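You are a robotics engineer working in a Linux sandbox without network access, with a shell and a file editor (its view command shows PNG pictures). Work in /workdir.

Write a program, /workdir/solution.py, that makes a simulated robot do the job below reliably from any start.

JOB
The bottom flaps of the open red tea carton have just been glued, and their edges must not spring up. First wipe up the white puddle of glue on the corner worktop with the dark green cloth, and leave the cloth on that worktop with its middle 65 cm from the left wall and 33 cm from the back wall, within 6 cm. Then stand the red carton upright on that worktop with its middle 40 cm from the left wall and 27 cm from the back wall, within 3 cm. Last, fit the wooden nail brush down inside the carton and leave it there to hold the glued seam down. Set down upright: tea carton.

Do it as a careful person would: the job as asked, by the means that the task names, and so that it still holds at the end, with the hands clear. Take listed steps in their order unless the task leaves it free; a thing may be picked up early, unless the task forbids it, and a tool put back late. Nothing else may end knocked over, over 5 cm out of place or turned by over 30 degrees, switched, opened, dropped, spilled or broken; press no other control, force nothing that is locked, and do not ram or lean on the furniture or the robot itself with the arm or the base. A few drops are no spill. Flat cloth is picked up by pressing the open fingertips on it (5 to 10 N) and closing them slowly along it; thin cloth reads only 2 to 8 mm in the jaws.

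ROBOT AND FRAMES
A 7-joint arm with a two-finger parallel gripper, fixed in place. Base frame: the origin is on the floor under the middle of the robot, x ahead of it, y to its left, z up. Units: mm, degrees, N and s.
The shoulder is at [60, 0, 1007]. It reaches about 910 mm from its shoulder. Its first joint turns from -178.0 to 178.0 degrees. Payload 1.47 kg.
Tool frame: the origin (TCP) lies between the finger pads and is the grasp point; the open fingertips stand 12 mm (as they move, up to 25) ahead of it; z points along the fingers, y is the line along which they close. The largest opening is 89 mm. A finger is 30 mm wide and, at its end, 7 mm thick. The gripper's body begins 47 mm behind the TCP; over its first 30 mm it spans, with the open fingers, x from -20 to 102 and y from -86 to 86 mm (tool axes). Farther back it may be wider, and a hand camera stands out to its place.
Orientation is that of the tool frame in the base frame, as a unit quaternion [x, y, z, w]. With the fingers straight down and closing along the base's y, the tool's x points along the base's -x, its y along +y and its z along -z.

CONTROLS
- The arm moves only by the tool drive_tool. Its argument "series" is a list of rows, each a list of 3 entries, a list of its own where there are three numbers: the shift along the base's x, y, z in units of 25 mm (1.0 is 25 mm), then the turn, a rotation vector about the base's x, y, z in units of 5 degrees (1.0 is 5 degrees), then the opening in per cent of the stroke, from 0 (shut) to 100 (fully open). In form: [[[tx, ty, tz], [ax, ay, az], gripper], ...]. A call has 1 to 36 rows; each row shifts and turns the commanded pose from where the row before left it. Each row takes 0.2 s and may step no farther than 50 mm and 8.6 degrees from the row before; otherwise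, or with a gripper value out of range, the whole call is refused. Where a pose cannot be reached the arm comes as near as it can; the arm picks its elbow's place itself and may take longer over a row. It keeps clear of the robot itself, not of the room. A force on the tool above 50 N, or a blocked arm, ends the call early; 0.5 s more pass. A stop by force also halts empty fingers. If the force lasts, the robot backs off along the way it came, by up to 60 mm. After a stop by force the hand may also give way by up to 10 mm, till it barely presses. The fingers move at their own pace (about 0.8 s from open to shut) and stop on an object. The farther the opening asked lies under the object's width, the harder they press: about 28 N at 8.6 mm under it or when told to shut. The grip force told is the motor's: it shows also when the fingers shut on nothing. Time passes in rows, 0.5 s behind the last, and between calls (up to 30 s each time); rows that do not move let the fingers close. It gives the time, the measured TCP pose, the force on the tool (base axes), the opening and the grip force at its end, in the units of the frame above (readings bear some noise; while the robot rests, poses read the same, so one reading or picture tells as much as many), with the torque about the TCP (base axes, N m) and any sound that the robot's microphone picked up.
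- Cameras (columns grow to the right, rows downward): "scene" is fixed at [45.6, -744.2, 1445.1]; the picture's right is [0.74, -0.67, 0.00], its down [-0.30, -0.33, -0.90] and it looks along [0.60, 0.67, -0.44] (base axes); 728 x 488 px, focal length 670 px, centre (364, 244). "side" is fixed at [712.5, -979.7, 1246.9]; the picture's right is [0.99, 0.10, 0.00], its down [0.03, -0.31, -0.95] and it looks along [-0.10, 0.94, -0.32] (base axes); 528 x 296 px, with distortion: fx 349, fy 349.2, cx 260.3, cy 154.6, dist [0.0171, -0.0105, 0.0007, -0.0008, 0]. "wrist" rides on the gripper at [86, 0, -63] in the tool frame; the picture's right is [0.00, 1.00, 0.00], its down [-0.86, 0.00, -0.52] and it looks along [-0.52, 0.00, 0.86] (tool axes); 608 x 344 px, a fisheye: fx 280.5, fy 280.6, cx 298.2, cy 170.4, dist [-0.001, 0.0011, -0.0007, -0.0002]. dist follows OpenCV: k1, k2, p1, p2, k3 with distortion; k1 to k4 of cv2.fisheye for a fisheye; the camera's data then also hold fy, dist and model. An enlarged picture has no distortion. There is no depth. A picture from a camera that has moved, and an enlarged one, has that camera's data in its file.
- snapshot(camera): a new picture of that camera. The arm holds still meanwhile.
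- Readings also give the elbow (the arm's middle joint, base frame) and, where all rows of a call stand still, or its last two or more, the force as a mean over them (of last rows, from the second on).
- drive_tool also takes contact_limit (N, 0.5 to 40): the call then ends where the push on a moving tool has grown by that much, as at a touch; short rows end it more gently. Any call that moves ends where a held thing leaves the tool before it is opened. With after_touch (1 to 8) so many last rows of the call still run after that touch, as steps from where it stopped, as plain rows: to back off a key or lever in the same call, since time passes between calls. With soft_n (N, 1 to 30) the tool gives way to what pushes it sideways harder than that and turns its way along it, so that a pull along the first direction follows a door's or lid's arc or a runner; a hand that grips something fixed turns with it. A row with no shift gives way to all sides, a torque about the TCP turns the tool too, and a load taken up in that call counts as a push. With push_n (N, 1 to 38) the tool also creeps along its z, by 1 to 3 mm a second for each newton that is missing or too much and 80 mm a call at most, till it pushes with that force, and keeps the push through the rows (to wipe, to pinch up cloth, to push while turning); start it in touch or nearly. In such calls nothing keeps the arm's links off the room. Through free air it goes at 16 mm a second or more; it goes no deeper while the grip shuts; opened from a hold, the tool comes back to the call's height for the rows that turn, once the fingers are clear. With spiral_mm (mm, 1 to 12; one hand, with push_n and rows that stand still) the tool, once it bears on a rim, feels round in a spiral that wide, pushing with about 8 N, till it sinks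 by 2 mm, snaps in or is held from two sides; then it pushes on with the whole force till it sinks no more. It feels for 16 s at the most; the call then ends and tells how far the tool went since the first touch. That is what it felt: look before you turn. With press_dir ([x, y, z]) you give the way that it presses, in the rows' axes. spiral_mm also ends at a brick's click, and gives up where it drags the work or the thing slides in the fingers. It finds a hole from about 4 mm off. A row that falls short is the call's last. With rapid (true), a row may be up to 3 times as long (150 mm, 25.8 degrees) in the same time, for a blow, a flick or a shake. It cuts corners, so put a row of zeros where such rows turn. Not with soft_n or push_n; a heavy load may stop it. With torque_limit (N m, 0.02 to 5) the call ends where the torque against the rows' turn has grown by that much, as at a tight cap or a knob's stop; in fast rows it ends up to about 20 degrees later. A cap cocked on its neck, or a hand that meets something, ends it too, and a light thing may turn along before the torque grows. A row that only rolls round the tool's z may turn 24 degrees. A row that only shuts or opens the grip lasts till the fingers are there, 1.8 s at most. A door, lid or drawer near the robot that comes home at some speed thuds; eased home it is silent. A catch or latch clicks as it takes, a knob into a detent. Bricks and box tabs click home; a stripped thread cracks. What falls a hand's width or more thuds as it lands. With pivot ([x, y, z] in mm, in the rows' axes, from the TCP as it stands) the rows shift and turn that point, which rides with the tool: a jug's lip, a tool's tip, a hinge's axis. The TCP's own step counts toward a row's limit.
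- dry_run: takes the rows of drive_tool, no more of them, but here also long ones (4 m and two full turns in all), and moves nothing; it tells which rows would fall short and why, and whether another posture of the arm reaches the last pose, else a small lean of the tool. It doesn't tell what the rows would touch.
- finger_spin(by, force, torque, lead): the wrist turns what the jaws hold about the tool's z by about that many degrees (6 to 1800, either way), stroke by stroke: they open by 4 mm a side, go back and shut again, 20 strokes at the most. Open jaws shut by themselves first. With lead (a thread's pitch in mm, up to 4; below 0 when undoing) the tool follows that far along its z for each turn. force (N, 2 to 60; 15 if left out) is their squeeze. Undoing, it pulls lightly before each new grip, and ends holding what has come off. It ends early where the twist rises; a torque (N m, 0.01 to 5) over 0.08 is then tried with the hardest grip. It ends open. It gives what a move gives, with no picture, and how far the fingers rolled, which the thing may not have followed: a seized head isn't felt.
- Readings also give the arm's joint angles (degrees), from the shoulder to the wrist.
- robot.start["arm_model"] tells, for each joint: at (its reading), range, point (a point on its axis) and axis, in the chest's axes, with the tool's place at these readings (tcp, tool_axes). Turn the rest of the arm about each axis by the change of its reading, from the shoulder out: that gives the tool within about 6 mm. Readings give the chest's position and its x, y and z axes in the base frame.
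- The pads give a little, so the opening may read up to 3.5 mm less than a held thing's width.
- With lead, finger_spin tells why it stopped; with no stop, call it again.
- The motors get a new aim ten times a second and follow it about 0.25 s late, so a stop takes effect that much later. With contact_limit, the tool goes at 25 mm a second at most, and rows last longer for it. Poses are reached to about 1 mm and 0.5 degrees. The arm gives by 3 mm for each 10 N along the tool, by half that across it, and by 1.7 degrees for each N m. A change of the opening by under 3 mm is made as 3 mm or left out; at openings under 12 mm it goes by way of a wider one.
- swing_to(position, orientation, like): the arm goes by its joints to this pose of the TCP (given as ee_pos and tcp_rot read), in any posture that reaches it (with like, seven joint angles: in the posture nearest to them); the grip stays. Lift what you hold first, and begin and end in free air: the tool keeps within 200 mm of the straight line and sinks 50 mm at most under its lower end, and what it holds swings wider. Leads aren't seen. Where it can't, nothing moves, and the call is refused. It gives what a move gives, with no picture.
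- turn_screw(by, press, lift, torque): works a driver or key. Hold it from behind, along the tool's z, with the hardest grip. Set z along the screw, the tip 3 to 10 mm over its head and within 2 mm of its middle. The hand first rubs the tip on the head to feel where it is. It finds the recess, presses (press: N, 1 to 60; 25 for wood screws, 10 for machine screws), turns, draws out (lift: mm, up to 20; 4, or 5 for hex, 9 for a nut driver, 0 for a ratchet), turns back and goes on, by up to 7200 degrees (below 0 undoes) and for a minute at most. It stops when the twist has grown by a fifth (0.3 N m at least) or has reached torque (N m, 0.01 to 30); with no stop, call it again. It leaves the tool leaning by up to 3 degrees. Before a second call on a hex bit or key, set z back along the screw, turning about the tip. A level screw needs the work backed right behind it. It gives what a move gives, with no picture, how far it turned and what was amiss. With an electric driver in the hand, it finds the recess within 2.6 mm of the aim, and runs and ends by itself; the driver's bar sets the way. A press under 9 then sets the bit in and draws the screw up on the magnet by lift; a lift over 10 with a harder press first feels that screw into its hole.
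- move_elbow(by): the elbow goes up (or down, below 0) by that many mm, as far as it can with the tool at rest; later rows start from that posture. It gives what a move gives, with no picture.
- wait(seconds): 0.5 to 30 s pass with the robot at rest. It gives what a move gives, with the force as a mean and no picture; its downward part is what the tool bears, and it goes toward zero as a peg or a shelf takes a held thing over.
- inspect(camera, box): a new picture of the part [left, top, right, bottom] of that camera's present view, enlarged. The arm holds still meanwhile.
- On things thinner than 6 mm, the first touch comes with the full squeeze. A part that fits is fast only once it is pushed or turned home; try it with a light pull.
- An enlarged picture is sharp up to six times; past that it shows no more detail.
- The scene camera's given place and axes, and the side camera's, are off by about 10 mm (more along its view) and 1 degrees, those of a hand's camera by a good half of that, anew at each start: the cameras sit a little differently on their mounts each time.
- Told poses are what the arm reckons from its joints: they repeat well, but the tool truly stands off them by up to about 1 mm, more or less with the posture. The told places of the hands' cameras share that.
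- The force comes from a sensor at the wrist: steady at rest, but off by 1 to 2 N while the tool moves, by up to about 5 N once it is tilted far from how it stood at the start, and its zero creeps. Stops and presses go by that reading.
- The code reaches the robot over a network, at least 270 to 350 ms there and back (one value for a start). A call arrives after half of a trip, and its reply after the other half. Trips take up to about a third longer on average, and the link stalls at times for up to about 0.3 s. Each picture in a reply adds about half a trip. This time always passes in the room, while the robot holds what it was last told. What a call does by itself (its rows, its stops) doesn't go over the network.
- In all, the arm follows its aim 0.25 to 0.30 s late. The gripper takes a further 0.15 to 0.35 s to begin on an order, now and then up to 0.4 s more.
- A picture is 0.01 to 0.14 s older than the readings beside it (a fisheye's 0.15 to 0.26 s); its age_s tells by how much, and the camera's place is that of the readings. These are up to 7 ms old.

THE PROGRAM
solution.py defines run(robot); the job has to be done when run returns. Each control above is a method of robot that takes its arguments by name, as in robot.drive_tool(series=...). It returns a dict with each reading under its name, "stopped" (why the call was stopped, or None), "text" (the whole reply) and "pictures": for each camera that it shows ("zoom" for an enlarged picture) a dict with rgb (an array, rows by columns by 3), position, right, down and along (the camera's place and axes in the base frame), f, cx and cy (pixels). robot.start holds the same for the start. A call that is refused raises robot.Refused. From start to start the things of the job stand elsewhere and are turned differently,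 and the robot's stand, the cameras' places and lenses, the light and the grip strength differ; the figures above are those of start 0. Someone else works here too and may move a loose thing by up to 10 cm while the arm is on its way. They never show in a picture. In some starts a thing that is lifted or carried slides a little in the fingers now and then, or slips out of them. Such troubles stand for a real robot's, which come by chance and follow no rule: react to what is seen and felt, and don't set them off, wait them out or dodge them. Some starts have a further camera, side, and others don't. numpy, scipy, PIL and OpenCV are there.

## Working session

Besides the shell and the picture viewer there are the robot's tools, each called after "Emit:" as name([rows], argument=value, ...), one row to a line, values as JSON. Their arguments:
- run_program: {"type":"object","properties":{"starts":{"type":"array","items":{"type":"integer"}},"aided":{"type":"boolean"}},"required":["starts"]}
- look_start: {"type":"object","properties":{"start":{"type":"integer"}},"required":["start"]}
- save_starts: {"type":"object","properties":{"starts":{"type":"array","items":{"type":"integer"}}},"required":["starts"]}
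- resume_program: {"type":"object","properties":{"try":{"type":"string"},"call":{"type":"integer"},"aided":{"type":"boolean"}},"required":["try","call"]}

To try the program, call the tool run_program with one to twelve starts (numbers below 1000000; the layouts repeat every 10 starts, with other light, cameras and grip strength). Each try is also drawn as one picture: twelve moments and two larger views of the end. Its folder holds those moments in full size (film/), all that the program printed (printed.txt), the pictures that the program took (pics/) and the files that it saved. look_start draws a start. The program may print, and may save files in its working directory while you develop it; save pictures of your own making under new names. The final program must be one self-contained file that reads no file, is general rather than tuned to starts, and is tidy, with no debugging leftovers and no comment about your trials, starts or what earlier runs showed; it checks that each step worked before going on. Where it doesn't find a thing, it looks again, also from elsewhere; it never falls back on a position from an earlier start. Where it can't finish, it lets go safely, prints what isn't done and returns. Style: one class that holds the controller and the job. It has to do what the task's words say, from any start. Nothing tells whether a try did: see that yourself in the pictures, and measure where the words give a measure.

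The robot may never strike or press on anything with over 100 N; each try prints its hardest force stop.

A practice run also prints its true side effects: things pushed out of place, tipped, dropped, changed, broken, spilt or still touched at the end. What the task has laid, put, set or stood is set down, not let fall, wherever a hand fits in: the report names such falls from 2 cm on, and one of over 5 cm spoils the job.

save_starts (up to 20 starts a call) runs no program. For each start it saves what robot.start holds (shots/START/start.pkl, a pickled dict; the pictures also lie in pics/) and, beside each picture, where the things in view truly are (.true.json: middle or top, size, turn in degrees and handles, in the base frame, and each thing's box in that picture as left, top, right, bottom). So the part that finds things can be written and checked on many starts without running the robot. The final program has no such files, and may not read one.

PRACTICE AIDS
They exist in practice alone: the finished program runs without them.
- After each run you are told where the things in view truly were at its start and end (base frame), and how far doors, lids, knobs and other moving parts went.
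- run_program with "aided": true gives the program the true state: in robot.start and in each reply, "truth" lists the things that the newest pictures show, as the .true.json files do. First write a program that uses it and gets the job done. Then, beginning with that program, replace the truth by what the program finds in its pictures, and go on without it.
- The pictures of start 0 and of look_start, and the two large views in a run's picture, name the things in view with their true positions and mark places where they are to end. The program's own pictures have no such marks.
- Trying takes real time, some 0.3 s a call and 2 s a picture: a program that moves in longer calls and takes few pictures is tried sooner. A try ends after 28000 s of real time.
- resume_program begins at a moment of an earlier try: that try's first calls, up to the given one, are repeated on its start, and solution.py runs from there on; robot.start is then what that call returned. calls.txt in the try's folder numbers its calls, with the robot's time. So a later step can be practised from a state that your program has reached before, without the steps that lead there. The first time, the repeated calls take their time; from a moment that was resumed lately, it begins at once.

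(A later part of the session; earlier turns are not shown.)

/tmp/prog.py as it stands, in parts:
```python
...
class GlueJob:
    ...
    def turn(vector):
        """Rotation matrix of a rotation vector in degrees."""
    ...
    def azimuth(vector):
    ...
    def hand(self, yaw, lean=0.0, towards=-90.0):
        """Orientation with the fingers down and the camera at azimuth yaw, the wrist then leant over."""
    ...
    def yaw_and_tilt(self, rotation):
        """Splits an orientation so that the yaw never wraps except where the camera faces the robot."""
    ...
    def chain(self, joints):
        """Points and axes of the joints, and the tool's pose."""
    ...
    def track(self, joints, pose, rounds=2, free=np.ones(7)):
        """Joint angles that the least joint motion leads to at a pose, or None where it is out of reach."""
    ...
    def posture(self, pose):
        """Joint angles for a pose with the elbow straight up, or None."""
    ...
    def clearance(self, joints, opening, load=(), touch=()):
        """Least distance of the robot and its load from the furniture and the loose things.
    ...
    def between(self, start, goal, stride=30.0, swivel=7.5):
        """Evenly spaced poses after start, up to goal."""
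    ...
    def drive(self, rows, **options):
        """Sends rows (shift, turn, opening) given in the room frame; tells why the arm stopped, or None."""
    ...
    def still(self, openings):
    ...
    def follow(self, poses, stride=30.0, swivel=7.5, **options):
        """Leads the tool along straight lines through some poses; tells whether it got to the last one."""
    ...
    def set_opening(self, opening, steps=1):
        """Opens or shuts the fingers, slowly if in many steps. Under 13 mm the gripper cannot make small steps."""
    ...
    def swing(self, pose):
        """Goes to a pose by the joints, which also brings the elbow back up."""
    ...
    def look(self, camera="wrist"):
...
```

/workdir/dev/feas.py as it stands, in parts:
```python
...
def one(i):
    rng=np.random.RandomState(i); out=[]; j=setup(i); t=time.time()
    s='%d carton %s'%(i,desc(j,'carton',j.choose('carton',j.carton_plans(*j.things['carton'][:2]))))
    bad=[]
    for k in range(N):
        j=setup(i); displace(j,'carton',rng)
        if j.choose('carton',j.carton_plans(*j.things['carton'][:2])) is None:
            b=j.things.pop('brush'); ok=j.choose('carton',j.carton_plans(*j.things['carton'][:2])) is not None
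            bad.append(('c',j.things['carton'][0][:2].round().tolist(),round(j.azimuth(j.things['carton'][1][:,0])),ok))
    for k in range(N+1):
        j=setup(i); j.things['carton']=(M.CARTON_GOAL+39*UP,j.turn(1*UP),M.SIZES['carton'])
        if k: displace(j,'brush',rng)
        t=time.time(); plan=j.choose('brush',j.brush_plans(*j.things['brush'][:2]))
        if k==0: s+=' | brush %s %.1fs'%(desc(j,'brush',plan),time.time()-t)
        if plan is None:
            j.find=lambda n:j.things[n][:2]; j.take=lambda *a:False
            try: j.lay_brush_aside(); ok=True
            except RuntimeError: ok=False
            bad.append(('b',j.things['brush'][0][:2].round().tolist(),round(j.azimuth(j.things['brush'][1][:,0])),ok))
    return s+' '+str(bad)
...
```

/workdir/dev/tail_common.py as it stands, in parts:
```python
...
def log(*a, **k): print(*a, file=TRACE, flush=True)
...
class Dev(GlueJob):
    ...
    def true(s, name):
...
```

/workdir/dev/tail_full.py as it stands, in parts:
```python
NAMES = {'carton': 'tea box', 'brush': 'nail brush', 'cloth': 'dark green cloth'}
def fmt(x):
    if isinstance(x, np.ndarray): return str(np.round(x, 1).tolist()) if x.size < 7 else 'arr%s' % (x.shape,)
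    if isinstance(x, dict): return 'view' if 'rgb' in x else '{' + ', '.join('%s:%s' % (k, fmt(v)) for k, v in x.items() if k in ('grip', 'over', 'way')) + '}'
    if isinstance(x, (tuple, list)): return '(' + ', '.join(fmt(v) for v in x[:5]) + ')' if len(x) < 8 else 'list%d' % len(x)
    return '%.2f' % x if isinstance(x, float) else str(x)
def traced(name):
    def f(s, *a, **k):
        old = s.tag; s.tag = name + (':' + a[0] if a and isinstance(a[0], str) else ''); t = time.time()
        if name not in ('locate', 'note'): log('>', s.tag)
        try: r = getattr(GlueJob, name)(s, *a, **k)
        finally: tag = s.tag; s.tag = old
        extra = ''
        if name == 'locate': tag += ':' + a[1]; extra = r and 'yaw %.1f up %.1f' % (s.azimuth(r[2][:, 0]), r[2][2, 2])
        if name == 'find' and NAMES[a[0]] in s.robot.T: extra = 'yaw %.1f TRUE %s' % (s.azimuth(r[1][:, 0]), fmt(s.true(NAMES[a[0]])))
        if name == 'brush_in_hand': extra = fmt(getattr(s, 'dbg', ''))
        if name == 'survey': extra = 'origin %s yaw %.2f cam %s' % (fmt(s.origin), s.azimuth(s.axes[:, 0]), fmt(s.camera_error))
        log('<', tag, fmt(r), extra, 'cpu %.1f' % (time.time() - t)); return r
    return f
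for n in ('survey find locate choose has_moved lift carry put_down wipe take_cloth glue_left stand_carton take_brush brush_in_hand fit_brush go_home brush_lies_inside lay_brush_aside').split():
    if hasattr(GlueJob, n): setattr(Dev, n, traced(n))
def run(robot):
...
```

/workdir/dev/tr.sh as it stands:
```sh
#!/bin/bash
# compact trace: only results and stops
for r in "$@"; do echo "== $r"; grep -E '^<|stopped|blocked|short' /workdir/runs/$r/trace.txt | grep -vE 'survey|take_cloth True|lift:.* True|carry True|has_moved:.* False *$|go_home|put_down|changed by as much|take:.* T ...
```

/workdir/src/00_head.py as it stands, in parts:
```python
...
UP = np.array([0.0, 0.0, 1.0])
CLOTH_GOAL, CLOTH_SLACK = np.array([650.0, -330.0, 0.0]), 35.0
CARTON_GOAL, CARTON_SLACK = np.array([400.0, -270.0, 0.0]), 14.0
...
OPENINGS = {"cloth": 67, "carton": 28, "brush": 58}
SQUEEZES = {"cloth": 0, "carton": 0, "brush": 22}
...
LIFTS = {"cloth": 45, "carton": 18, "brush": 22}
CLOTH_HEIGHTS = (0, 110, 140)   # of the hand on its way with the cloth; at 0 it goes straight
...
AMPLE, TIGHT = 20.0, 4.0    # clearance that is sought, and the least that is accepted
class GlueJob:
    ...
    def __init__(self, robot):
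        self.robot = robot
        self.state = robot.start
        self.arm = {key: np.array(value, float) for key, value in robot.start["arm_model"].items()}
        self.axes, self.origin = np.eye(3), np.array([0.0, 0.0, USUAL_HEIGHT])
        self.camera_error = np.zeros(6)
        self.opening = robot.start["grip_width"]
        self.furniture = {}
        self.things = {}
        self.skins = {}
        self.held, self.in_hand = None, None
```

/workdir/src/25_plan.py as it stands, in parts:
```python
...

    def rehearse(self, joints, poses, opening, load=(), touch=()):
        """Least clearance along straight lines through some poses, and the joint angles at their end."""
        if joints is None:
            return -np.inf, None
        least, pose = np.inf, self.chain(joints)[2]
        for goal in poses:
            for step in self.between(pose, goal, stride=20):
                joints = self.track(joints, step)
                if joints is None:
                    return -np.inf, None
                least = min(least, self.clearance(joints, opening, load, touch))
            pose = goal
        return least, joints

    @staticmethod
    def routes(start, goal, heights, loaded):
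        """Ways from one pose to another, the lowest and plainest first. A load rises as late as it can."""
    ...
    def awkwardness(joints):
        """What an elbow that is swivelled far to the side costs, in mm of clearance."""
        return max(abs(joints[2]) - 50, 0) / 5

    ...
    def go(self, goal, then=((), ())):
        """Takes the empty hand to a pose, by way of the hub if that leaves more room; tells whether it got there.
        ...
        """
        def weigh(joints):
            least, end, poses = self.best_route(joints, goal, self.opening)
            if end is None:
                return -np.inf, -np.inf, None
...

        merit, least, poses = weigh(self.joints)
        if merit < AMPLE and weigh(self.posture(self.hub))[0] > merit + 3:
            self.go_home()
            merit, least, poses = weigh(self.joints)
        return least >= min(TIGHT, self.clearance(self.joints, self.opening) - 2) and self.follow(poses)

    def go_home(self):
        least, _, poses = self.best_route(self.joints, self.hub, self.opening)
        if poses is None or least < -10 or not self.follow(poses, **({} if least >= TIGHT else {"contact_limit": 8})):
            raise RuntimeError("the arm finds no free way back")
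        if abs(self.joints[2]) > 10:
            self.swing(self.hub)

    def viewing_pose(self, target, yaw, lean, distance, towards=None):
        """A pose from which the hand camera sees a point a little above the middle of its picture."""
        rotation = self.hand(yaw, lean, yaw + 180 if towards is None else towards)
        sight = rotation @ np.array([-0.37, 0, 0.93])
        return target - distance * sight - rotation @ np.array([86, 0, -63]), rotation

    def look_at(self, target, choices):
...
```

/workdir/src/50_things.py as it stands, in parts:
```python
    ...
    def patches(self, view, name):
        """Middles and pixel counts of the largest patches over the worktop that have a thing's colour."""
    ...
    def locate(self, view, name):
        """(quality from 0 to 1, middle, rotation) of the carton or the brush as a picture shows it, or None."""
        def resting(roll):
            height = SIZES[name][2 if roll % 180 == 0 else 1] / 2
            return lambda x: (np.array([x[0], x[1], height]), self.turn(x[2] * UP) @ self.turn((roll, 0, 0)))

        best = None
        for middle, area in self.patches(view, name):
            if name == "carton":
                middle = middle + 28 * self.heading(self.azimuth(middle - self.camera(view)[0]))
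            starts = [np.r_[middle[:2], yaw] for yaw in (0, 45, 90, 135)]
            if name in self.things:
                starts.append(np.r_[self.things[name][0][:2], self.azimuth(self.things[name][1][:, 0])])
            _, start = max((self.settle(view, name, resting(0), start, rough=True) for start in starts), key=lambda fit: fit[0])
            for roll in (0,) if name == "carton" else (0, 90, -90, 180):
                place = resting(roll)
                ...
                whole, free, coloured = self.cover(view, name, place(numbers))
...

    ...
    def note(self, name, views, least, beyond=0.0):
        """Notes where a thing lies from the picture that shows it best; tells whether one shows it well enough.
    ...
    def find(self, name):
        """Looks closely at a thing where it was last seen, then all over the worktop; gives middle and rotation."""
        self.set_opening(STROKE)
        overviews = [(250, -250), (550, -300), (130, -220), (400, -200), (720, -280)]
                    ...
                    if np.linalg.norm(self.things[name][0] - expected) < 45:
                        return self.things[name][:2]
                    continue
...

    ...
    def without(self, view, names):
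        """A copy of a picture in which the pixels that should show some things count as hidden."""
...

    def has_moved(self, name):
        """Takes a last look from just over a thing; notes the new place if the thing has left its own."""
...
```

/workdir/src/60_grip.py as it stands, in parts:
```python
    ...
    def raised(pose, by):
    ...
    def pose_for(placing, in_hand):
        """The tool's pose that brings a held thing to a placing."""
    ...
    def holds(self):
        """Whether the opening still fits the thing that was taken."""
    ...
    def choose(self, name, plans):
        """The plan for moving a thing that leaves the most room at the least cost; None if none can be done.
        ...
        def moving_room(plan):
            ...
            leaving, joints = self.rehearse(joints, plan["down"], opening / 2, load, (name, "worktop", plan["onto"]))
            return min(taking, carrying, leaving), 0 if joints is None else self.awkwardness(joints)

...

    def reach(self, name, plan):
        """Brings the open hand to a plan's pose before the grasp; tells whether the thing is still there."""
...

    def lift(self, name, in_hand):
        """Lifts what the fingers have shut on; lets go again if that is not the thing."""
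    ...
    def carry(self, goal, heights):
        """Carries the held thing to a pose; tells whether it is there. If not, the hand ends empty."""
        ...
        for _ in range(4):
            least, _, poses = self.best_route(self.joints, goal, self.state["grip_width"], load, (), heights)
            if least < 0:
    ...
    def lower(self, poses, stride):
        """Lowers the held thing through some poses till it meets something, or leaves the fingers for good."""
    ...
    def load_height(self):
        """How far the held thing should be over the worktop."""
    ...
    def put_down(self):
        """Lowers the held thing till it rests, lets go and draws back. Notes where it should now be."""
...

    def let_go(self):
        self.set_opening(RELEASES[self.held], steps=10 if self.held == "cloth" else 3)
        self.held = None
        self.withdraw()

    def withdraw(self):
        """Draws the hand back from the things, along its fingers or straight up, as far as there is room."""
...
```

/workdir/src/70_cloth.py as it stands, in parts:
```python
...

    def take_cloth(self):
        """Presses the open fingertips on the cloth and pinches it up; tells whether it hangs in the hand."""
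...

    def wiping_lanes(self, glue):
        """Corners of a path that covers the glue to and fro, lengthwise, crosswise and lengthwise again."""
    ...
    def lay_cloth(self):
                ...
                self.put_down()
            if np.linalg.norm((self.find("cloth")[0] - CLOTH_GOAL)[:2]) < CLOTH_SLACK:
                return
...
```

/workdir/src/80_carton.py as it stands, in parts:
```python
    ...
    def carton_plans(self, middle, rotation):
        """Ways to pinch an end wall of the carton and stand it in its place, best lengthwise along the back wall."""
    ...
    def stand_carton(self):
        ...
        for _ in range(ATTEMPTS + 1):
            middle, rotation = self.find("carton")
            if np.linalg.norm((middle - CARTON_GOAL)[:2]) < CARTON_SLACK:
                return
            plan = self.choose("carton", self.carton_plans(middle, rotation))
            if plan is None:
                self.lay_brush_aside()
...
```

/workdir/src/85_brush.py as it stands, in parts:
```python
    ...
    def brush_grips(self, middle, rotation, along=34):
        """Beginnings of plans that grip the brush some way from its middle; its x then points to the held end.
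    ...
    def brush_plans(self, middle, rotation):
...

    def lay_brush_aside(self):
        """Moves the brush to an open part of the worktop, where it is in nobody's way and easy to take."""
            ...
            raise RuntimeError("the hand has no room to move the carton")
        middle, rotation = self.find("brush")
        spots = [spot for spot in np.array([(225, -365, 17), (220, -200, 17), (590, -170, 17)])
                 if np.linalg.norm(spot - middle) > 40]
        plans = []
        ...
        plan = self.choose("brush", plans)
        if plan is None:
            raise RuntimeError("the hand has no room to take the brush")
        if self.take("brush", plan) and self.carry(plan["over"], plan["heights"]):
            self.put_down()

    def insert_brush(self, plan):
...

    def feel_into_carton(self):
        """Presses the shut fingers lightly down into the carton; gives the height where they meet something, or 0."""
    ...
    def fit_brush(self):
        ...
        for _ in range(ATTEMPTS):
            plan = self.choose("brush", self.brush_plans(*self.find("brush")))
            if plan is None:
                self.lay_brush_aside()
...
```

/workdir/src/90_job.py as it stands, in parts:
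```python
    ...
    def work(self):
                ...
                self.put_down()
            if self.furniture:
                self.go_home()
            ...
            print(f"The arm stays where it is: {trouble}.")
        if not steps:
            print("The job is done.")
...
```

View /workdir/view/a.png

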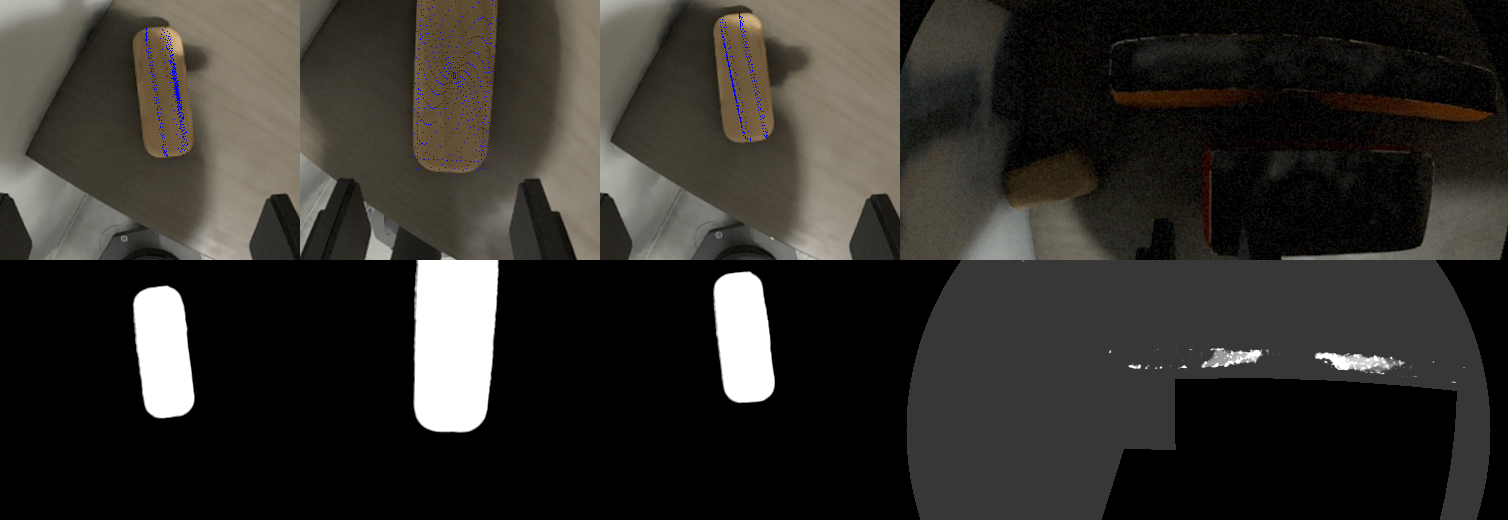

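```bash
cd /workdir; python - <<'E'
def sub(f,a,b):
    s=open(f).read(); assert a in s,(f,a); open(f,'w').write(s.replace(a,b,1))
def cut(f,a,b,new):
    s=open(f).read(); i=s.index(a); k=s.index(b,i) if b else len(s); open(f,'w').write(s[:i]+new+s[k:])
cut('src/25_plan.py','    def rehearse','    @staticmethod\n    def awkwardness','''    def rehearse(self, joints, poses, opening, load=(), touch=(), floor=-np.inf):
        """Least clearance along straight lines through some poses, and the joint angles at their end.

        Gives up with (-inf, None) where a pose is out of reach or the clearance falls to floor.
        """
        if joints is None:
            return -np.inf, None
        least, pose = np.inf, self.chain(joints)[2]
        for goal in poses:
            for step in self.between(pose, goal, stride=20):
                joints = self.track(joints, step)
                least = -np.inf if joints is None else min(least, self.clearance(joints, opening, load, touch))
                if least <= floor:
                    return -np.inf, None
            pose = goal
        return least, joints

    @staticmethod
    def routes(start, goal, heights, loaded):
        """Ways from one pose to another, the lowest and plainest first. A load rises as late as it can."""
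        back = (start[0] - goal[0]) * (1, 1, 0)
        for short in (140, 180) if loaded and goal[0][2] > start[0][2] + 30 else ():
            high = goal[0] + back * min(1, short / (np.linalg.norm(back) + 1e-9))
            yield [(np.r_[high[:2], start[0][2]], goal[1]), (high, goal[1]), goal]
        levels = [(max(start[0][2], height), max(goal[0][2], height)) for height in heights]
        levels += [(height, height) for height in (min(start[0][2], goal[0][2]), 130)]
        for first, last in dict.fromkeys(levels):
            a, b = np.r_[start[0][:2], first], np.r_[goal[0][:2], last]
            yield [(a, start[1]), (b, goal[1]), goal]
            for corner in (np.array([b[0], a[1], max(first, last)]), np.array([a[0], b[1], max(first, last)])):
                for rotation in (start[1], goal[1]):
                    yield [(a, start[1]), (corner, rotation), (b, goal[1]), goal]

    def detours(self, start, goal):
        """Ways through a pose picked at random, for where no plain way is free."""
        random = np.random.default_rng(0)
        yaws = sorted(self.yaw_and_tilt(pose[1])[0] for pose in (start, goal))
        for _ in range(200):
            spot = start[0] + random.uniform() * (goal[0] - start[0]) + random.normal(0, 70, 3)
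            leaning = self.hand(random.uniform(*yaws), random.uniform(10, 50), random.uniform(-170, -10))
            rotation = (start[1], goal[1], leaning, leaning)[random.integers(4)]
            yield [(np.r_[spot[:2], random.uniform(90, 180)], rotation), goal]

    def best_route(self, joints, goal, opening, load=(), touch=(), heights=(0, 120, 160), search=False):
        """Clearance, final joint angles and poses of the first way that is as free as its ends allow."""
        ends = [joints, self.posture(goal)]
        best = (-np.inf, None, None)
        if any(end is None for end in ends):
            return best
        start = self.chain(joints)[2]
        enough = min(AMPLE, *(self.clearance(end, opening, load, touch) - 3 for end in ends))
        searches = [(self.routes(start, goal, heights, len(load) > 0), enough)]
        if search:
            searches.append((self.detours(start, goal), min(enough, 2 * TIGHT)))
        for ways, wanted in searches:
            for poses in itertools.takewhile(lambda _: best[0] < wanted, ways):
                least, end = self.rehearse(joints, poses, opening, load, touch, floor=best[0] + 2)
                if end is not None:
                    best = (least, end, poses)
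        return best

''')
cut('src/25_plan.py','        def weigh','    def viewing_pose','''        def weigh(joints):
            least, end, poses = self.best_route(joints, goal, self.opening, search=True)
            after = self.rehearse(end, then[0], self.opening, (), then[1])[0]
            return min(least, after, AMPLE) - self.awkwardness(end), least, poses

        merit, least, poses = weigh(self.joints)
        if merit < AMPLE and weigh(self.posture(self.hub))[0] > merit + 3:
            self.go_home()
            merit, least, poses = weigh(self.joints)
        return least >= self.least_room() and self.follow(poses)

    def least_room(self):
        """The clearance that a way must keep; less than usual where the hand is in a tight spot already."""
        return min(TIGHT, self.clearance(self.joints, self.opening) - 3)

    def go_home(self):
        """Takes the empty hand to the hub and brings the elbow back up; tells whether it got there."""
        least, _, poses = self.best_route(self.joints, self.hub, self.opening, search=True)
        gently = {} if least >= TIGHT else {"contact_limit": 6}
        if least < min(0, self.least_room()) or not self.follow(poses, **gently):
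            return False
        if abs(self.joints[2]) > 10:
            self.swing(self.hub)
        return True

''')
sub('src/25_plan.py','return max(abs(joints[2]) - 50, 0) / 5','return np.inf if joints is None else max(abs(joints[2]) - 50, 0) / 5')
sub('src/60_grip.py','0 if joints is None else self.awkwardness(joints)','self.awkwardness(joints)')
sub('src/60_grip.py','load, (), heights)','load, (), heights, search=True)')
cut('src/60_grip.py','    def reach','    def lift','''    def approach(self, name, plans):
        """Brings the open hand just before a thing, following it if it has moved; gives the plan, or None.

        plans(middle, rotation) gives the ways to take the thing and move it.
        """
        last = None
        for _ in range(5):
            place = self.things[name][0]
            confirmed = last is not None and np.linalg.norm(place - last) < 4
            plan, last = self.choose(name, plans(*self.things[name][:2])), place
            if plan is None:
                return None
            self.set_opening(OPENINGS[name])
            if not self.go(plan["ready"], then=([plan["grip"]], (name,))):
                self.withdraw()
                self.find(name)
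            elif confirmed or self.is_still_there(name):
                return plan
        raise RuntimeError(f"the hand does not get to the {name}")

    def take(self, name, plan):
        """Grips the carton or the brush that the hand stands before and lifts it; tells whether it is in the hand."""
        if not self.follow([plan["grip"]], stride=3, contact_limit=3):
            self.withdraw()
            return False
        self.set_opening(SQUEEZES[name], steps=6)
        return self.lift(name, plan["in_hand"])

''')
cut('src/50_things.py','    def has_moved',None,'''    def is_still_there(self, name):
        """Takes a last look from just over a thing; if it has left its place, finds the new one."""
        view, before = self.look(), self.things[name][0]
        if name == "carton":
            # From above it shows too little red to be measured, but red beside it gives a move away.
            strays = self.patches(self.without(view, [name]), name)
            if not any(area > 400 and middle[1] < -135 for middle, area in strays):
                return True
        elif self.note(name, [view], 0.7):
            return np.linalg.norm(self.things[name][0] - before) < (20 if name == "cloth" else 4)
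        self.find(name)
        return False
''')
sub('src/50_things.py','''            for roll in (0,) if name == "carton" else (0, 90, -90, 180):''','''            for roll in (0, 90, -90, 180) if name in self.fallen and name == "brush" else (0,):''')
sub('src/00_head.py','        self.skins = {}\n','        self.fallen = set()\n        self.skins = {}\n')
sub('src/60_grip.py','''    def let_go(self):
''','''    def let_go(self):
        if not self.holds():
            self.fallen.add(self.held)
''')
cut('src/70_cloth.py','    def take_cloth','    def wiping_lanes','''    def cloth_plans(self, middle, _):
        spot, over = middle * (1, 1, 0), (CLOTH_GOAL + 75 * UP, self.hand(90))
        for yaw in range(-30, 211, 30):
            yield {"ready": (spot + 90 * UP, self.hand(yaw)), "grip": (spot + 28 * UP, self.hand(yaw)),
                   "in_hand": (np.zeros(3), np.eye(3)), "over": over, "heights": CLOTH_HEIGHTS,
                   "down": [], "onto": "worktop", "cost": abs(yaw - 90) / 30}

    def take_cloth(self):
        """Presses the open fingertips on the cloth and pinches it up; tells whether it hangs in the hand."""
        self.find("cloth")
        plan = self.approach("cloth", self.cloth_plans)
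        if plan is None:
            raise RuntimeError("the hand has no room to take the cloth")
        self.follow([self.raised(plan["grip"], 40)])
        self.follow([self.raised(plan["grip"], -12)], stride=3, contact_limit=5)
        self.drive(self.still([self.opening] * 3 + list(np.linspace(self.opening - 3, 0, 20)) + [0] * 3), push_n=7)
        return self.lift("cloth", plan["in_hand"])

''')
sub('src/80_carton.py','''            middle, rotation = self.find("carton")
            if np.linalg.norm((middle - CARTON_GOAL)[:2]) < CARTON_SLACK:
                return
            plan = self.choose("carton", self.carton_plans(middle, rotation))
''','''            if np.linalg.norm((self.find("carton") - CARTON_GOAL)[:2]) < CARTON_SLACK:
                return
            plan = self.approach("carton", self.carton_plans)
''')
sub('src/70_cloth.py','self.find("cloth")[0] - CLOTH_GOAL','self.find("cloth") - CLOTH_GOAL')
sub('src/50_things.py','return self.things[name][:2]','return self.things[name][0]')
sub('src/50_things.py','gives middle and rotation."""\n        self.set_opening','gives its middle."""\n        self.set_opening')
cut('src/85_brush.py','    def lay_brush_aside','    def feel_into','''    def aside_plans(self, middle, rotation):
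        spots = np.array([(225, -365, 17), (220, -200, 17), (590, -170, 17)])
        spots = spots[np.linalg.norm(spots - middle, axis=1) > 40]
        for along, spot, yaw in itertools.product((10, 34), spots, (-90, 0, 90, 180)):
            for plan in self.brush_grips(middle, rotation, along):
                down = self.pose_for((spot, self.turn(yaw * UP)), plan["in_hand"])
                yield dict(plan, over=self.raised(down, LIFTS["brush"]), heights=(0, 90, 135), down=[down], onto="worktop")

    def lay_brush_aside(self):
        """Moves the brush to an open part of the worktop, where it is not in the way and is easy to take."""
        self.find("brush")
        plan = self.approach("brush", self.aside_plans)
        if plan is None:
            raise RuntimeError("the hand has no room to take the brush")
        if self.take("brush", plan) and self.carry(plan["over"], plan["heights"]):
            self.put_down()

    def insert_brush(self, plan):
        """Lowers the brush from over the mouth into the carton and lets it go; takes it back if it sticks."""
        self.lower(plan["down"], stride=3)
        if not self.holds() or self.load_height() < 30:
            self.let_go()
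            return
        self.follow([plan["over"]], stride=6, swivel=3)
        if self.carry(self.raised(plan["grip"], LIFTS["brush"]), plan["heights"]):
            self.put_down()

''')
sub('src/85_brush.py','''            plan = self.choose("brush", self.brush_plans(*self.find("brush")))
''','''            self.find("brush")
            plan = self.approach("brush", self.brush_plans)
''')
sub('src/80_carton.py','''            if plan is None:
                self.lay_brush_aside()
''','''            if plan is None:
                if "brush" not in self.things:
                    raise RuntimeError("the hand has no room to move the carton")
                self.lay_brush_aside()
''')
cut('src/90_job.py','            if self.furniture:','        if not steps','''            if self.furniture and not self.go_home():
                print("The arm finds no free way back and stays where it is.")
        except self.robot.Refused as trouble:
            print(f"The arm stays where it is: {trouble}.")
''')
s=open('dev/tail_full.py').read()
a=s.index("for n in ('survey"); b=s.index('    if hasattr')
s=s[:a]+"for n in ('survey find choose is_still_there lift carry put_down wipe take_cloth glue_left take insert_brush feel_into_carton go_home lay_brush_aside').split():\n"+s[b:]
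s=s.replace("if name not in ('locate', 'note'): log('>', s.tag)\n","""if name == 'insert_brush':
            s.look()
            if NAMES['brush'] in s.robot.T: log('< in hand %s true %s' % (fmt(s.in_hand[0]), fmt((s.true(NAMES['brush'])[0] - s.pose[0]) @ s.pose[1])))
""")
s=s.replace("        if name == 'brush_in_hand': extra = fmt(getattr(s, 'dbg', ''))\n","""        if name == 'choose' and r: extra = 'cost %.0f' % r['cost']
""").replace("s.azimuth(r[1][:, 0]), fmt(s.true","s.azimuth(s.things[a[0]][1][:, 0]), fmt(s.true")
s=s.replace("if k in ('grip', 'over', 'way'))","if k in ('grip',))").replace("'arr%s' % (x.shape,)","'arr%d' % len(x)").replace(", 'cpu %.1f' % (time.time() - t))",")")
open('dev/tail_full.py','w').write(s)
sub('dev/feas.py',"j.find=lambda n:j.things[n][:2]; j.take=lambda *a:False\n            try: j.lay_brush_aside(); ok=True\n            except RuntimeError: ok=False","ok=j.choose('brush',j.aside_plans(*j.things['brush'][:2])) is not None")
E
sed -i 's/has_moved:.\* False \*\$/is_still_there:.* True/; s/go_home|/go_home True|/' dev/tr.sh; dev/build.sh full; W=120 dev/tr.sh 014_start2 014_start9 | grep -v locate | sed 's/ cpu.*//; s/, arr(3, 3)//g' | grep -v 'cloth'; OMP_NUM_THREADS=1 dev/py dev/feas.py 0 | cut -c1-90
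```

```text
1318 solution.py
== 014_start2
< wipe True 
< glue_left None 
< find:carton ([123.8, -194.5, 39]) yaw 0.5 TRUE ([125.1, -197.2, 39.9], 0.13)
< choose:carton {grip:([187.8, -196, 74.1]), over:([464, -272, 92.1])} 
< has_moved:carton False 
< find:carton ([399.7, -271.5, 39]) yaw 1.0 TRUE ([399.7, -274.4, 39.9], 1.13)
< stand_carton None 
< find:brush ([143.7, -359, 17]) yaw 6.1 TRUE ([143.2, -360.5, 17.9], 186.13)
< choose:brush {grip:([181.9, -354.9, 43.4]), over:([438.6, -270.8, 130.4])} 
< has_moved:brush False 
< has_moved:carton False 
< go_home None 
< find:carton ([399.6, -271.3, 39]) yaw 1.0 TRUE ([399.7, -274.4, 39.9], 1.13)
< stand_carton None 
< fit_brush None 
< find:carton ([399.9, -271.4, 39]) yaw 1.2 TRUE ([399.7, -274.4, 39.9], 1.13)
< stand_carton None 
< go_home None 
The job is done.
== 014_start9
< wipe True 
< glue_left None 
< find:carton ([210, -191.5, 39]) yaw 0.1 TRUE ([211.7, -193.9, 39.6], 0.02)
< choose:carton {grip:([274, -193.4, 74.1]), over:([464, -272, 92.1])} 
< go_home None 
< has_moved:carton False 
< find:carton ([398.7, -271.6, 39]) yaw 0.8 TRUE ([398.8, -273.8, 39.6], 1.02)
< stand_carton None 
< find:brush ([78, -325.2, 17]) yaw -155.3 TRUE ([78.8, -325.9, 17.6], 204.02)
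< choose:brush {grip:([112.9, -309.2, 43.4]), over:([437.5, -271.1, 130.4])} 
< go_home None 
< has_moved:brush False 
< has_moved:carton False 
< go_home None 
< find:carton ([398.3, -272, 39]) yaw 1.2 TRUE ([398.8, -273.8, 39.6], 1.02)
< stand_carton None 
< fit_brush None 
< find:carton ([398.5, -271.8, 39]) yaw 1.2 TRUE ([398.8, -273.8, 39.6], 1.02)
< stand_carton None 
< go_home None 
The job is done.
0 carton yaw92 t25->92 t25 c0 | brush yaw111 t15->181 t32 c0 1.0s []
1 carton yaw92 t25->92 t25 c0 | brush yaw126 t15->181 t32 c0 0.6s []
2 carton yaw92 t25->92 t25 c0 | brush yaw6 t15->1 t32 c0 0.7s []
3 carton yaw92 t25->92 t25 c0 | brush yaw199 t38->181 t12 c14 2.1s []
4 carton yaw92 t25->92 t25 c0 | brush yaw215 t15->181 t32 c0 0.7s []
5 carton yaw92 t25->92 t25 c0 | brush yaw-22 t15->1 t32 c0 0.7s []
6 carton yaw92 t34->92 t34 c1 | brush yaw181 t15->181 t32 c0 0.7s []
7 carton yaw92 t25->92 t25 c0 | brush yaw42 t15->1 t32 c0 0.7s []
8 carton yaw92 t25->92 t25 c0 | brush yaw56 t15->181 t32 c0 0.7s []
9 carton yaw92 t25->92 t25 c0 | brush yaw204 t15->181 t32 c0 0.9s []
```

```bash
cd /workdir; for s in 1 2 3 6 9; do echo "== $s"; grep -E 'find:cloth|has_moved:cloth True' runs/014_start$s/trace.txt | head -3 | sed 's/ cpu.*//; s/, arr(3, 3)//g' | cut -c1-100; grep "contact_limit': 4" runs/014_start$s/trace.txt | cut -c1-135;  grep -c 'left the tool' runs/014_start$s/trace.txt; done; grep -E 'find:carton|has_moved:carton' runs/014_start1/trace.txt | sed 's/ cpu.*//; s/, arr(3, 3)//g' | head -8
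```

```text
== 1
> find:cloth
  #21 look 9 find:cloth
< find:cloth ([279.0, -355.1, 18.0]) yaw 14.3 TRUE ([281.6, -353.0, 12.8], 44.92)
0
== 2
> find:cloth
  #21 look 9 find:cloth
< find:cloth ([280.9, -354.9, 18.0]) yaw 14.5 TRUE ([283.9, -355.2, 13.9], 45.13)
  #83 drive34 {'contact_limit': 4} t241 p[400, -276, 65] yaw91 tilt[10, 0] J[56, 10, -12, 117, 4, 44, -5] F[0.8, 0.5, 0.6] w13.7 stoppe
0
== 3
> find:cloth
  #21 look 9 find:cloth
< find:cloth ([280.4, -354.4, 18.0]) yaw 14.1 TRUE ([283.3, -353.3, 13.6], 44.84)
0
== 6
> find:cloth
  #21 look 9 find:cloth
< find:cloth ([282.2, -356.2, 18.0]) yaw 5.3 TRUE ([285.6, -355.8, 14.0], 45.05)
0
== 9
> find:cloth
  #21 look 9 find:cloth
< find:cloth ([281.9, -354.2, 18.0]) yaw 14.1 TRUE ([284.8, -354.8, 13.6], 90.02)
  #86 drive34 {'contact_limit': 4} t254 p[398, -276, 65] yaw91 tilt[10, 0] J[-5, -2, 12, 131, -1, 41, 6] F[-0.3, -0.1, 1.0] w14.4 stopp
0
> find:carton
  #48 look 14 find:carton
< find:carton ([304.0, -236.2, 39.0]) yaw 0.1 TRUE ([305.1, -236.4, 38.8], -0.08)
> has_moved:carton
  #53 look 15 has_moved:carton
< has_moved:carton True 
> find:carton
  #56 look 16 find:carton
```

Emit:
run_program(starts=[1,3,4,5,6,7,8], aided=true)

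```text
start 1: the program ran to its end; ended at 267 s after 95 calls; force stops 0; side effects: none; picture: runs/015_start1/film.png
truly, at the start (base frame, mm): dark green cloth middle [311.0, 470.0, 863.0], its own corners [[301.0, 545.0, 855.0], [301.0, 530.0, 861.0], [330.0, 536.0, 855.0], [265.0, 520.0, 864.0]], 29% lying open; corner worktop top [502.0, 453.0, 850.0], turned -45.0 degrees; tea box middle [410.0, 536.0, 889.0], turned -45.0 degrees; nail brush middle [179.0, 630.0, 867.0], turned -99.0 degrees
truly, at the end (base frame, mm): dark green cloth middle [593.0, 220.0, 870.0], its own corners [[654.0, 270.0, 868.0], [640.0, 261.0, 890.0], [646.0, 250.0, 860.0], [617.0, 284.0, 867.0]], 21% lying open; corner worktop top [502.0, 453.0, 850.0], turned -45.0 degrees; tea box middle [454.0, 444.0, 889.0], turned -45.0 degrees; nail brush middle [466.0, 433.0, 870.0], turned -44.0 degrees; right black switch middle [620.0, 638.0, 999.0], turned to -6.0 degrees (shut -6.0, open 6.0); left black switch middle [603.0, 655.0, 999.0], turned to -6.0 degrees (shut -6.0, open 6.0); baking paper box middle [486.0, 674.0, 874.0], turned -45.0 degrees
truly, parts that move: right black switch turns from -6 (shut) to 6 (open) degrees: -6 at the start, -6 to -6 on the way, -6 at the end; left black switch turns from -6 (shut) to 6 (open) degrees: -6 at the start, -6 to -6 on the way, -6 at the end; night light switch turns from -8 (shut) to 8 (open) degrees: -8 at the start, -8 to -8 on the way, -8 at the end
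The job is done.

start 3: the program ran to its end; ended at 258 s after 93 calls; force stops 0; side effects: none; picture: runs/015_start3/film.png
truly, at the start (base frame, mm): dark green cloth middle [275.0, 435.0, 863.0], its own corners [[265.0, 510.0, 855.0], [265.0, 495.0, 861.0], [295.0, 501.0, 855.0], [230.0, 485.0, 864.0]], 29% lying open; corner worktop top [467.0, 417.0, 850.0], turned -45.0 degrees; tea box middle [384.0, 591.0, 889.0], turned -45.0 degrees; nail brush middle [241.0, 735.0, 867.0], turned -31.0 degrees
truly, at the end (base frame, mm): dark green cloth middle [551.0, 191.0, 870.0], its own corners [[575.0, 236.0, 853.0], [542.0, 246.0, 855.0], [566.0, 255.0, 864.0], [506.0, 223.0, 854.0]], 22% lying open; corner worktop top [467.0, 417.0, 850.0], turned -45.0 degrees; tea box middle [415.0, 412.0, 889.0], turned -44.0 degrees; nail brush middle [413.0, 405.0, 870.0], turned -47.0 degrees; right black switch middle [584.0, 603.0, 999.0], turned to -6.0 degrees (shut -6.0, open 6.0); left black switch middle [567.0, 620.0, 999.0], turned to -6.0 degrees (shut -6.0, open 6.0); baking paper box middle [454.0, 634.0, 874.0], turned -45.0 degrees
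truly, parts that move: right black switch turns from -6 (shut) to 6 (open) degrees: -6 at the start, -6 to -6 on the way, -6 at the end; left black switch turns from -6 (shut) to 6 (open) degrees: -6 at the start, -6 to -6 on the way, -6 at the end; night light switch turns from -8 (shut) to 8 (open) degrees: -8 at the start, -8 to -8 on the way, -8 at the end
The job is done.

start 4: the program ran to its end; ended at 289 s after 100 calls; force stops 0; side effects: none; picture: runs/015_start4/film.png
truly, at the start (base frame, mm): dark green cloth middle [205.0, 506.0, 863.0], its own corners [[194.0, 580.0, 855.0], [195.0, 566.0, 861.0], [224.0, 571.0, 855.0], [159.0, 555.0, 864.0]], 29% lying open; corner worktop top [396.0, 488.0, 850.0], turned -45.0 degrees; tea box middle [115.0, 706.0, 889.0], turned -45.0 degrees; nail brush middle [63.0, 610.0, 867.0], turned -10.0 degrees
truly, at the end (base frame, mm): dark green cloth middle [484.0, 261.0, 871.0], its own corners [[509.0, 311.0, 853.0], [480.0, 315.0, 858.0], [503.0, 323.0, 869.0], [445.0, 296.0, 854.0]], 21% lying open; corner worktop top [396.0, 488.0, 850.0], turned -45.0 degrees; tea box middle [346.0, 478.0, 889.0], turned -44.0 degrees; nail brush middle [359.0, 467.0, 870.0], turned -43.0 degrees; right black switch middle [513.0, 673.0, 999.0], turned to -6.0 degrees (shut -6.0, open 6.0); night light switch middle [757.0, 382.0, 996.0], turned to -8.0 degrees (shut -8.0, open 8.0); left black switch middle [496.0, 690.0, 999.0], turned to -6.0 degrees (shut -6.0, open 6.0); night light middle [777.0, 402.0, 1020.0], turned -45.0 degrees; bottle top middle [693.0, 85.0, 857.0], turned -45.0 degrees
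truly, parts that move: night light switch turns from -8 (shut) to 8 (open) degrees: -8 at the start, -8 to -8 on the way, -8 at the end; right black switch turns from -6 (shut) to 6 (open) degrees: -6 at the start, -6 to -6 on the way, -6 at the end; left black switch turns from -6 (shut) to 6 (open) degrees: -6 at the start, -6 to -6 on the way, -6 at the end
The job is done.

start 5: the program ran to its end; ended at 274 s after 100 calls; force stops 0; side effects: none; picture: runs/015_start5/film.png
truly, at the start (base frame, mm): dark green cloth middle [435.0, -275.0, 863.0], its own corners [[510.0, -265.0, 855.0], [495.0, -266.0, 861.0], [501.0, -295.0, 855.0], [485.0, -230.0, 864.0]], 29% lying open; corner worktop top [417.0, -467.0, 850.0], turned -135.0 degrees; tea box middle [673.0, -293.0, 889.0], turned -135.0 degrees; nail brush middle [562.0, -211.0, 867.0], turned 23.0 degrees
truly, at the end (base frame, mm): dark green cloth middle [191.0, -556.0, 870.0], its own corners [[240.0, -579.0, 853.0], [249.0, -547.0, 858.0], [256.0, -572.0, 870.0], [226.0, -511.0, 854.0]], 22% lying open; corner worktop top [417.0, -467.0, 850.0], turned -135.0 degrees; tea box middle [413.0, -415.0, 889.0], turned -135.0 degrees; nail brush middle [403.0, -426.0, 870.0], turned 44.0 degrees; mug middle [406.0, -387.0, 1379.0], turned 105.0 degrees; baking paper box middle [658.0, -431.0, 874.0], turned -135.0 degrees; left black switch middle [620.0, -567.0, 999.0], turned to -6.0 degrees (shut -6.0, open 6.0); right black switch middle [603.0, -584.0, 999.0], turned to -6.0 degrees (shut -6.0, open 6.0)
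truly, parts that move: left black switch turns from -6 (shut) to 6 (open) degrees: -6 at the start, -6 to -6 on the way, -6 at the end; right black switch turns from -6 (shut) to 6 (open) degrees: -6 at the start, -6 to -6 on the way, -6 at the end; night light switch turns from -8 (shut) to 8 (open) degrees: -8 at the start, -8 to -8 on the way, -8 at the end
The job is done.

start 6: the program ran to its end; ended at 285 s after 99 calls; force stops 0; side effects: none; picture: runs/015_start6/film.png
truly, at the start (base frame, mm): dark green cloth middle [205.0, 506.0, 863.0], its own corners [[194.0, 580.0, 855.0], [195.0, 566.0, 861.0], [224.0, 571.0, 855.0], [159.0, 555.0, 864.0]], 29% lying open; corner worktop top [396.0, 488.0, 850.0], turned -45.0 degrees; tea box middle [213.0, 808.0, 889.0], turned -45.0 degrees; nail brush middle [282.0, 620.0, 867.0], turned -44.0 degrees
truly, at the end (base frame, mm): dark green cloth middle [479.0, 265.0, 870.0], its own corners [[507.0, 308.0, 853.0], [467.0, 322.0, 856.0], [491.0, 331.0, 867.0], [433.0, 299.0, 855.0]], 22% lying open; corner worktop top [396.0, 488.0, 850.0], turned -45.0 degrees; tea box middle [345.0, 483.0, 889.0], turned -45.0 degrees; nail brush middle [358.0, 473.0, 870.0], turned -45.0 degrees; right black switch middle [513.0, 673.0, 999.0], turned to -6.0 degrees (shut -6.0, open 6.0); night light switch middle [757.0, 382.0, 996.0], turned to -8.0 degrees (shut -8.0, open 8.0); left black switch middle [496.0, 690.0, 999.0], turned to -6.0 degrees (shut -6.0, open 6.0); night light middle [777.0, 402.0, 1020.0], turned -45.0 degrees; bottle top middle [693.0, 85.0, 857.0], turned -45.0 degrees
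truly, parts that move: night light switch turns from -8 (shut) to 8 (open) degrees: -8 at the start, -8 to -8 on the way, -8 at the end; right black switch turns from -6 (shut) to 6 (open) degrees: -6 at the start, -6 to -6 on the way, -6 at the end; left black switch turns from -6 (shut) to 6 (open) degrees: -6 at the start, -6 to -6 on the way, -6 at the end
The job is done.

start 7: the program ran to its end; ended at 267 s after 99 calls; force stops 0; side effects: none; picture: runs/015_start7/film.png
truly, at the start (base frame, mm): dark green cloth middle [275.0, 506.0, 863.0], its own corners [[265.0, 581.0, 855.0], [265.0, 566.0, 861.0], [295.0, 571.0, 855.0], [230.0, 555.0, 864.0]], 29% lying open; corner worktop top [466.0, 488.0, 850.0], turned -45.0 degrees; tea box middle [436.0, 634.0, 889.0], turned -45.0 degrees; nail brush middle [169.0, 610.0, 867.0], turned -3.0 degrees; spray bottle trigger middle [630.0, -234.0, 1075.0], turned to -0.0 degrees (shut 0.0, open 20.0)
truly, at the end (base frame, mm): dark green cloth middle [551.0, 261.0, 869.0], its own corners [[574.0, 305.0, 854.0], [539.0, 318.0, 853.0], [564.0, 327.0, 862.0], [499.0, 293.0, 855.0]], 23% lying open; corner worktop top [466.0, 488.0, 850.0], turned -45.0 degrees; tea box middle [414.0, 480.0, 889.0], turned -45.0 degrees; nail brush middle [417.0, 485.0, 870.0], turned -39.0 degrees; right black switch middle [584.0, 673.0, 999.0], turned to -6.0 degrees (shut -6.0, open 6.0); left black switch middle [567.0, 690.0, 999.0], turned to -6.0 degrees (shut -6.0, open 6.0); night light switch middle [827.0, 382.0, 996.0], turned to -8.0 degrees (shut -8.0, open 8.0)
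truly, parts that move: spray bottle trigger turns from 0 (shut) to 20 (open) degrees: -0 at the start, -0 to -0 on the way, -0 at the end; right black switch turns from -6 (shut) to 6 (open) degrees: -6 at the start, -6 to -6 on the way, -6 at the end; left black switch turns from -6 (shut) to 6 (open) degrees: -6 at the start, -6 to -6 on the way, -6 at the end; night light switch turns from -8 (shut) to 8 (open) degrees: -8 at the start, -8 to -8 on the way, -8 at the end
The job is done.

start 8: the program ran to its end; ended at 268 s after 99 calls; force stops 0; side effects: none; picture: runs/015_start8/film.png
truly, at the start (base frame, mm): dark green cloth middle [275.0, 506.0, 863.0], its own corners [[265.0, 581.0, 855.0], [265.0, 566.0, 861.0], [295.0, 571.0, 855.0], [230.0, 555.0, 864.0]], 29% lying open; corner worktop top [466.0, 488.0, 850.0], turned -45.0 degrees; tea box middle [238.0, 722.0, 889.0], turned -45.0 degrees; nail brush middle [179.0, 635.0, 867.0], turned -169.0 degrees
truly, at the end (base frame, mm): dark green cloth middle [550.0, 263.0, 867.0], its own corners [[576.0, 307.0, 853.0], [536.0, 322.0, 853.0], [563.0, 329.0, 859.0], [497.0, 297.0, 855.0]], 24% lying open; corner worktop top [466.0, 488.0, 850.0], turned -45.0 degrees; tea box middle [413.0, 483.0, 889.0], turned -45.0 degrees; nail brush middle [425.0, 474.0, 870.0], turned -44.0 degrees; right black switch middle [584.0, 673.0, 999.0], turned to -6.0 degrees (shut -6.0, open 6.0); left black switch middle [567.0, 690.0, 999.0], turned to -6.0 degrees (shut -6.0, open 6.0); baking paper box middle [431.0, 728.0, 874.0], turned -45.0 degrees; night light switch middle [827.0, 382.0, 996.0], turned to -8.0 degrees (shut -8.0, open 8.0)
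truly, parts that move: right black switch turns from -6 (shut) to 6 (open) degrees: -6 at the start, -6 to -6 on the way, -6 at the end; left black switch turns from -6 (shut) to 6 (open) degrees: -6 at the start, -6 to -6 on the way, -6 at the end; night light switch turns from -8 (shut) to 8 (open) degrees: -8 at the start, -8 to -8 on the way, -8 at the end
The job is done.
```

```bash
cd /workdir; for s in 1 3 4 5 6 7 8; do W=100 dev/tr.sh 015_start$s | grep -vE 'find:|wipe True|glue_left None|insert_brush|done' | sed -E 's/\{grip[^}]*\}//' | tr '\n' ' '; echo; done
```

```text
== 015_start1 < choose:cloth  cost 2 < choose:carton  cost 0 < choose:brush  cost 0 < in hand [30.3, -0, 35.4] true [31.9, -0.1, 37.2] < feel_into_carton 36.25  
== 015_start3 < choose:cloth  cost 0 < choose:carton  cost 0 < choose:brush  cost 14 < in hand [20.1, 0, 47.5] true [19.6, -1.3, 46.7] < feel_into_carton 39.55  
== 015_start4 < choose:cloth  cost 0 < is_still_there:cloth False  < choose:cloth  cost 0 < choose:carton  cost 0 < choose:brush  cost 0 < in hand [30.3, 0, 35.4] true [29.9, -0.4, 35.8] < feel_into_carton 37.23  
== 015_start5 < choose:cloth  cost 0 < is_still_there:cloth False  < choose:cloth  cost 0 < choose:carton  cost 0 < choose:brush  cost 0 < in hand [-30.3, 0, 35.4] true [-30.6, 0.2, 33.3] < feel_into_carton 38.69  
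== 015_start6 < choose:cloth  cost 0 < is_still_there:cloth False  < choose:cloth  cost 0 < choose:carton  cost 1 < choose:brush  cost 0 < in hand [30.3, -0, 35.4] true [29.3, 0.1, 35] < feel_into_carton 37.34  
== 015_start7 < choose:cloth  cost 0 < is_still_there:cloth False  < choose:cloth  cost 0 < choose:carton  cost 0 < choose:brush  cost 0 < in hand [-30.3, 0, 35.4] true [-30.3, -0.6, 34.9] < feel_into_carton 37.70  
== 015_start8 < choose:cloth  cost 0 < is_still_there:cloth False  < choose:cloth  cost 0 < choose:carton  cost 0 < choose:brush  cost 0 < in hand [30.3, -0, 35.4] true [32.1, -0.8, 34.2] < feel_into_carton 37.51  
```

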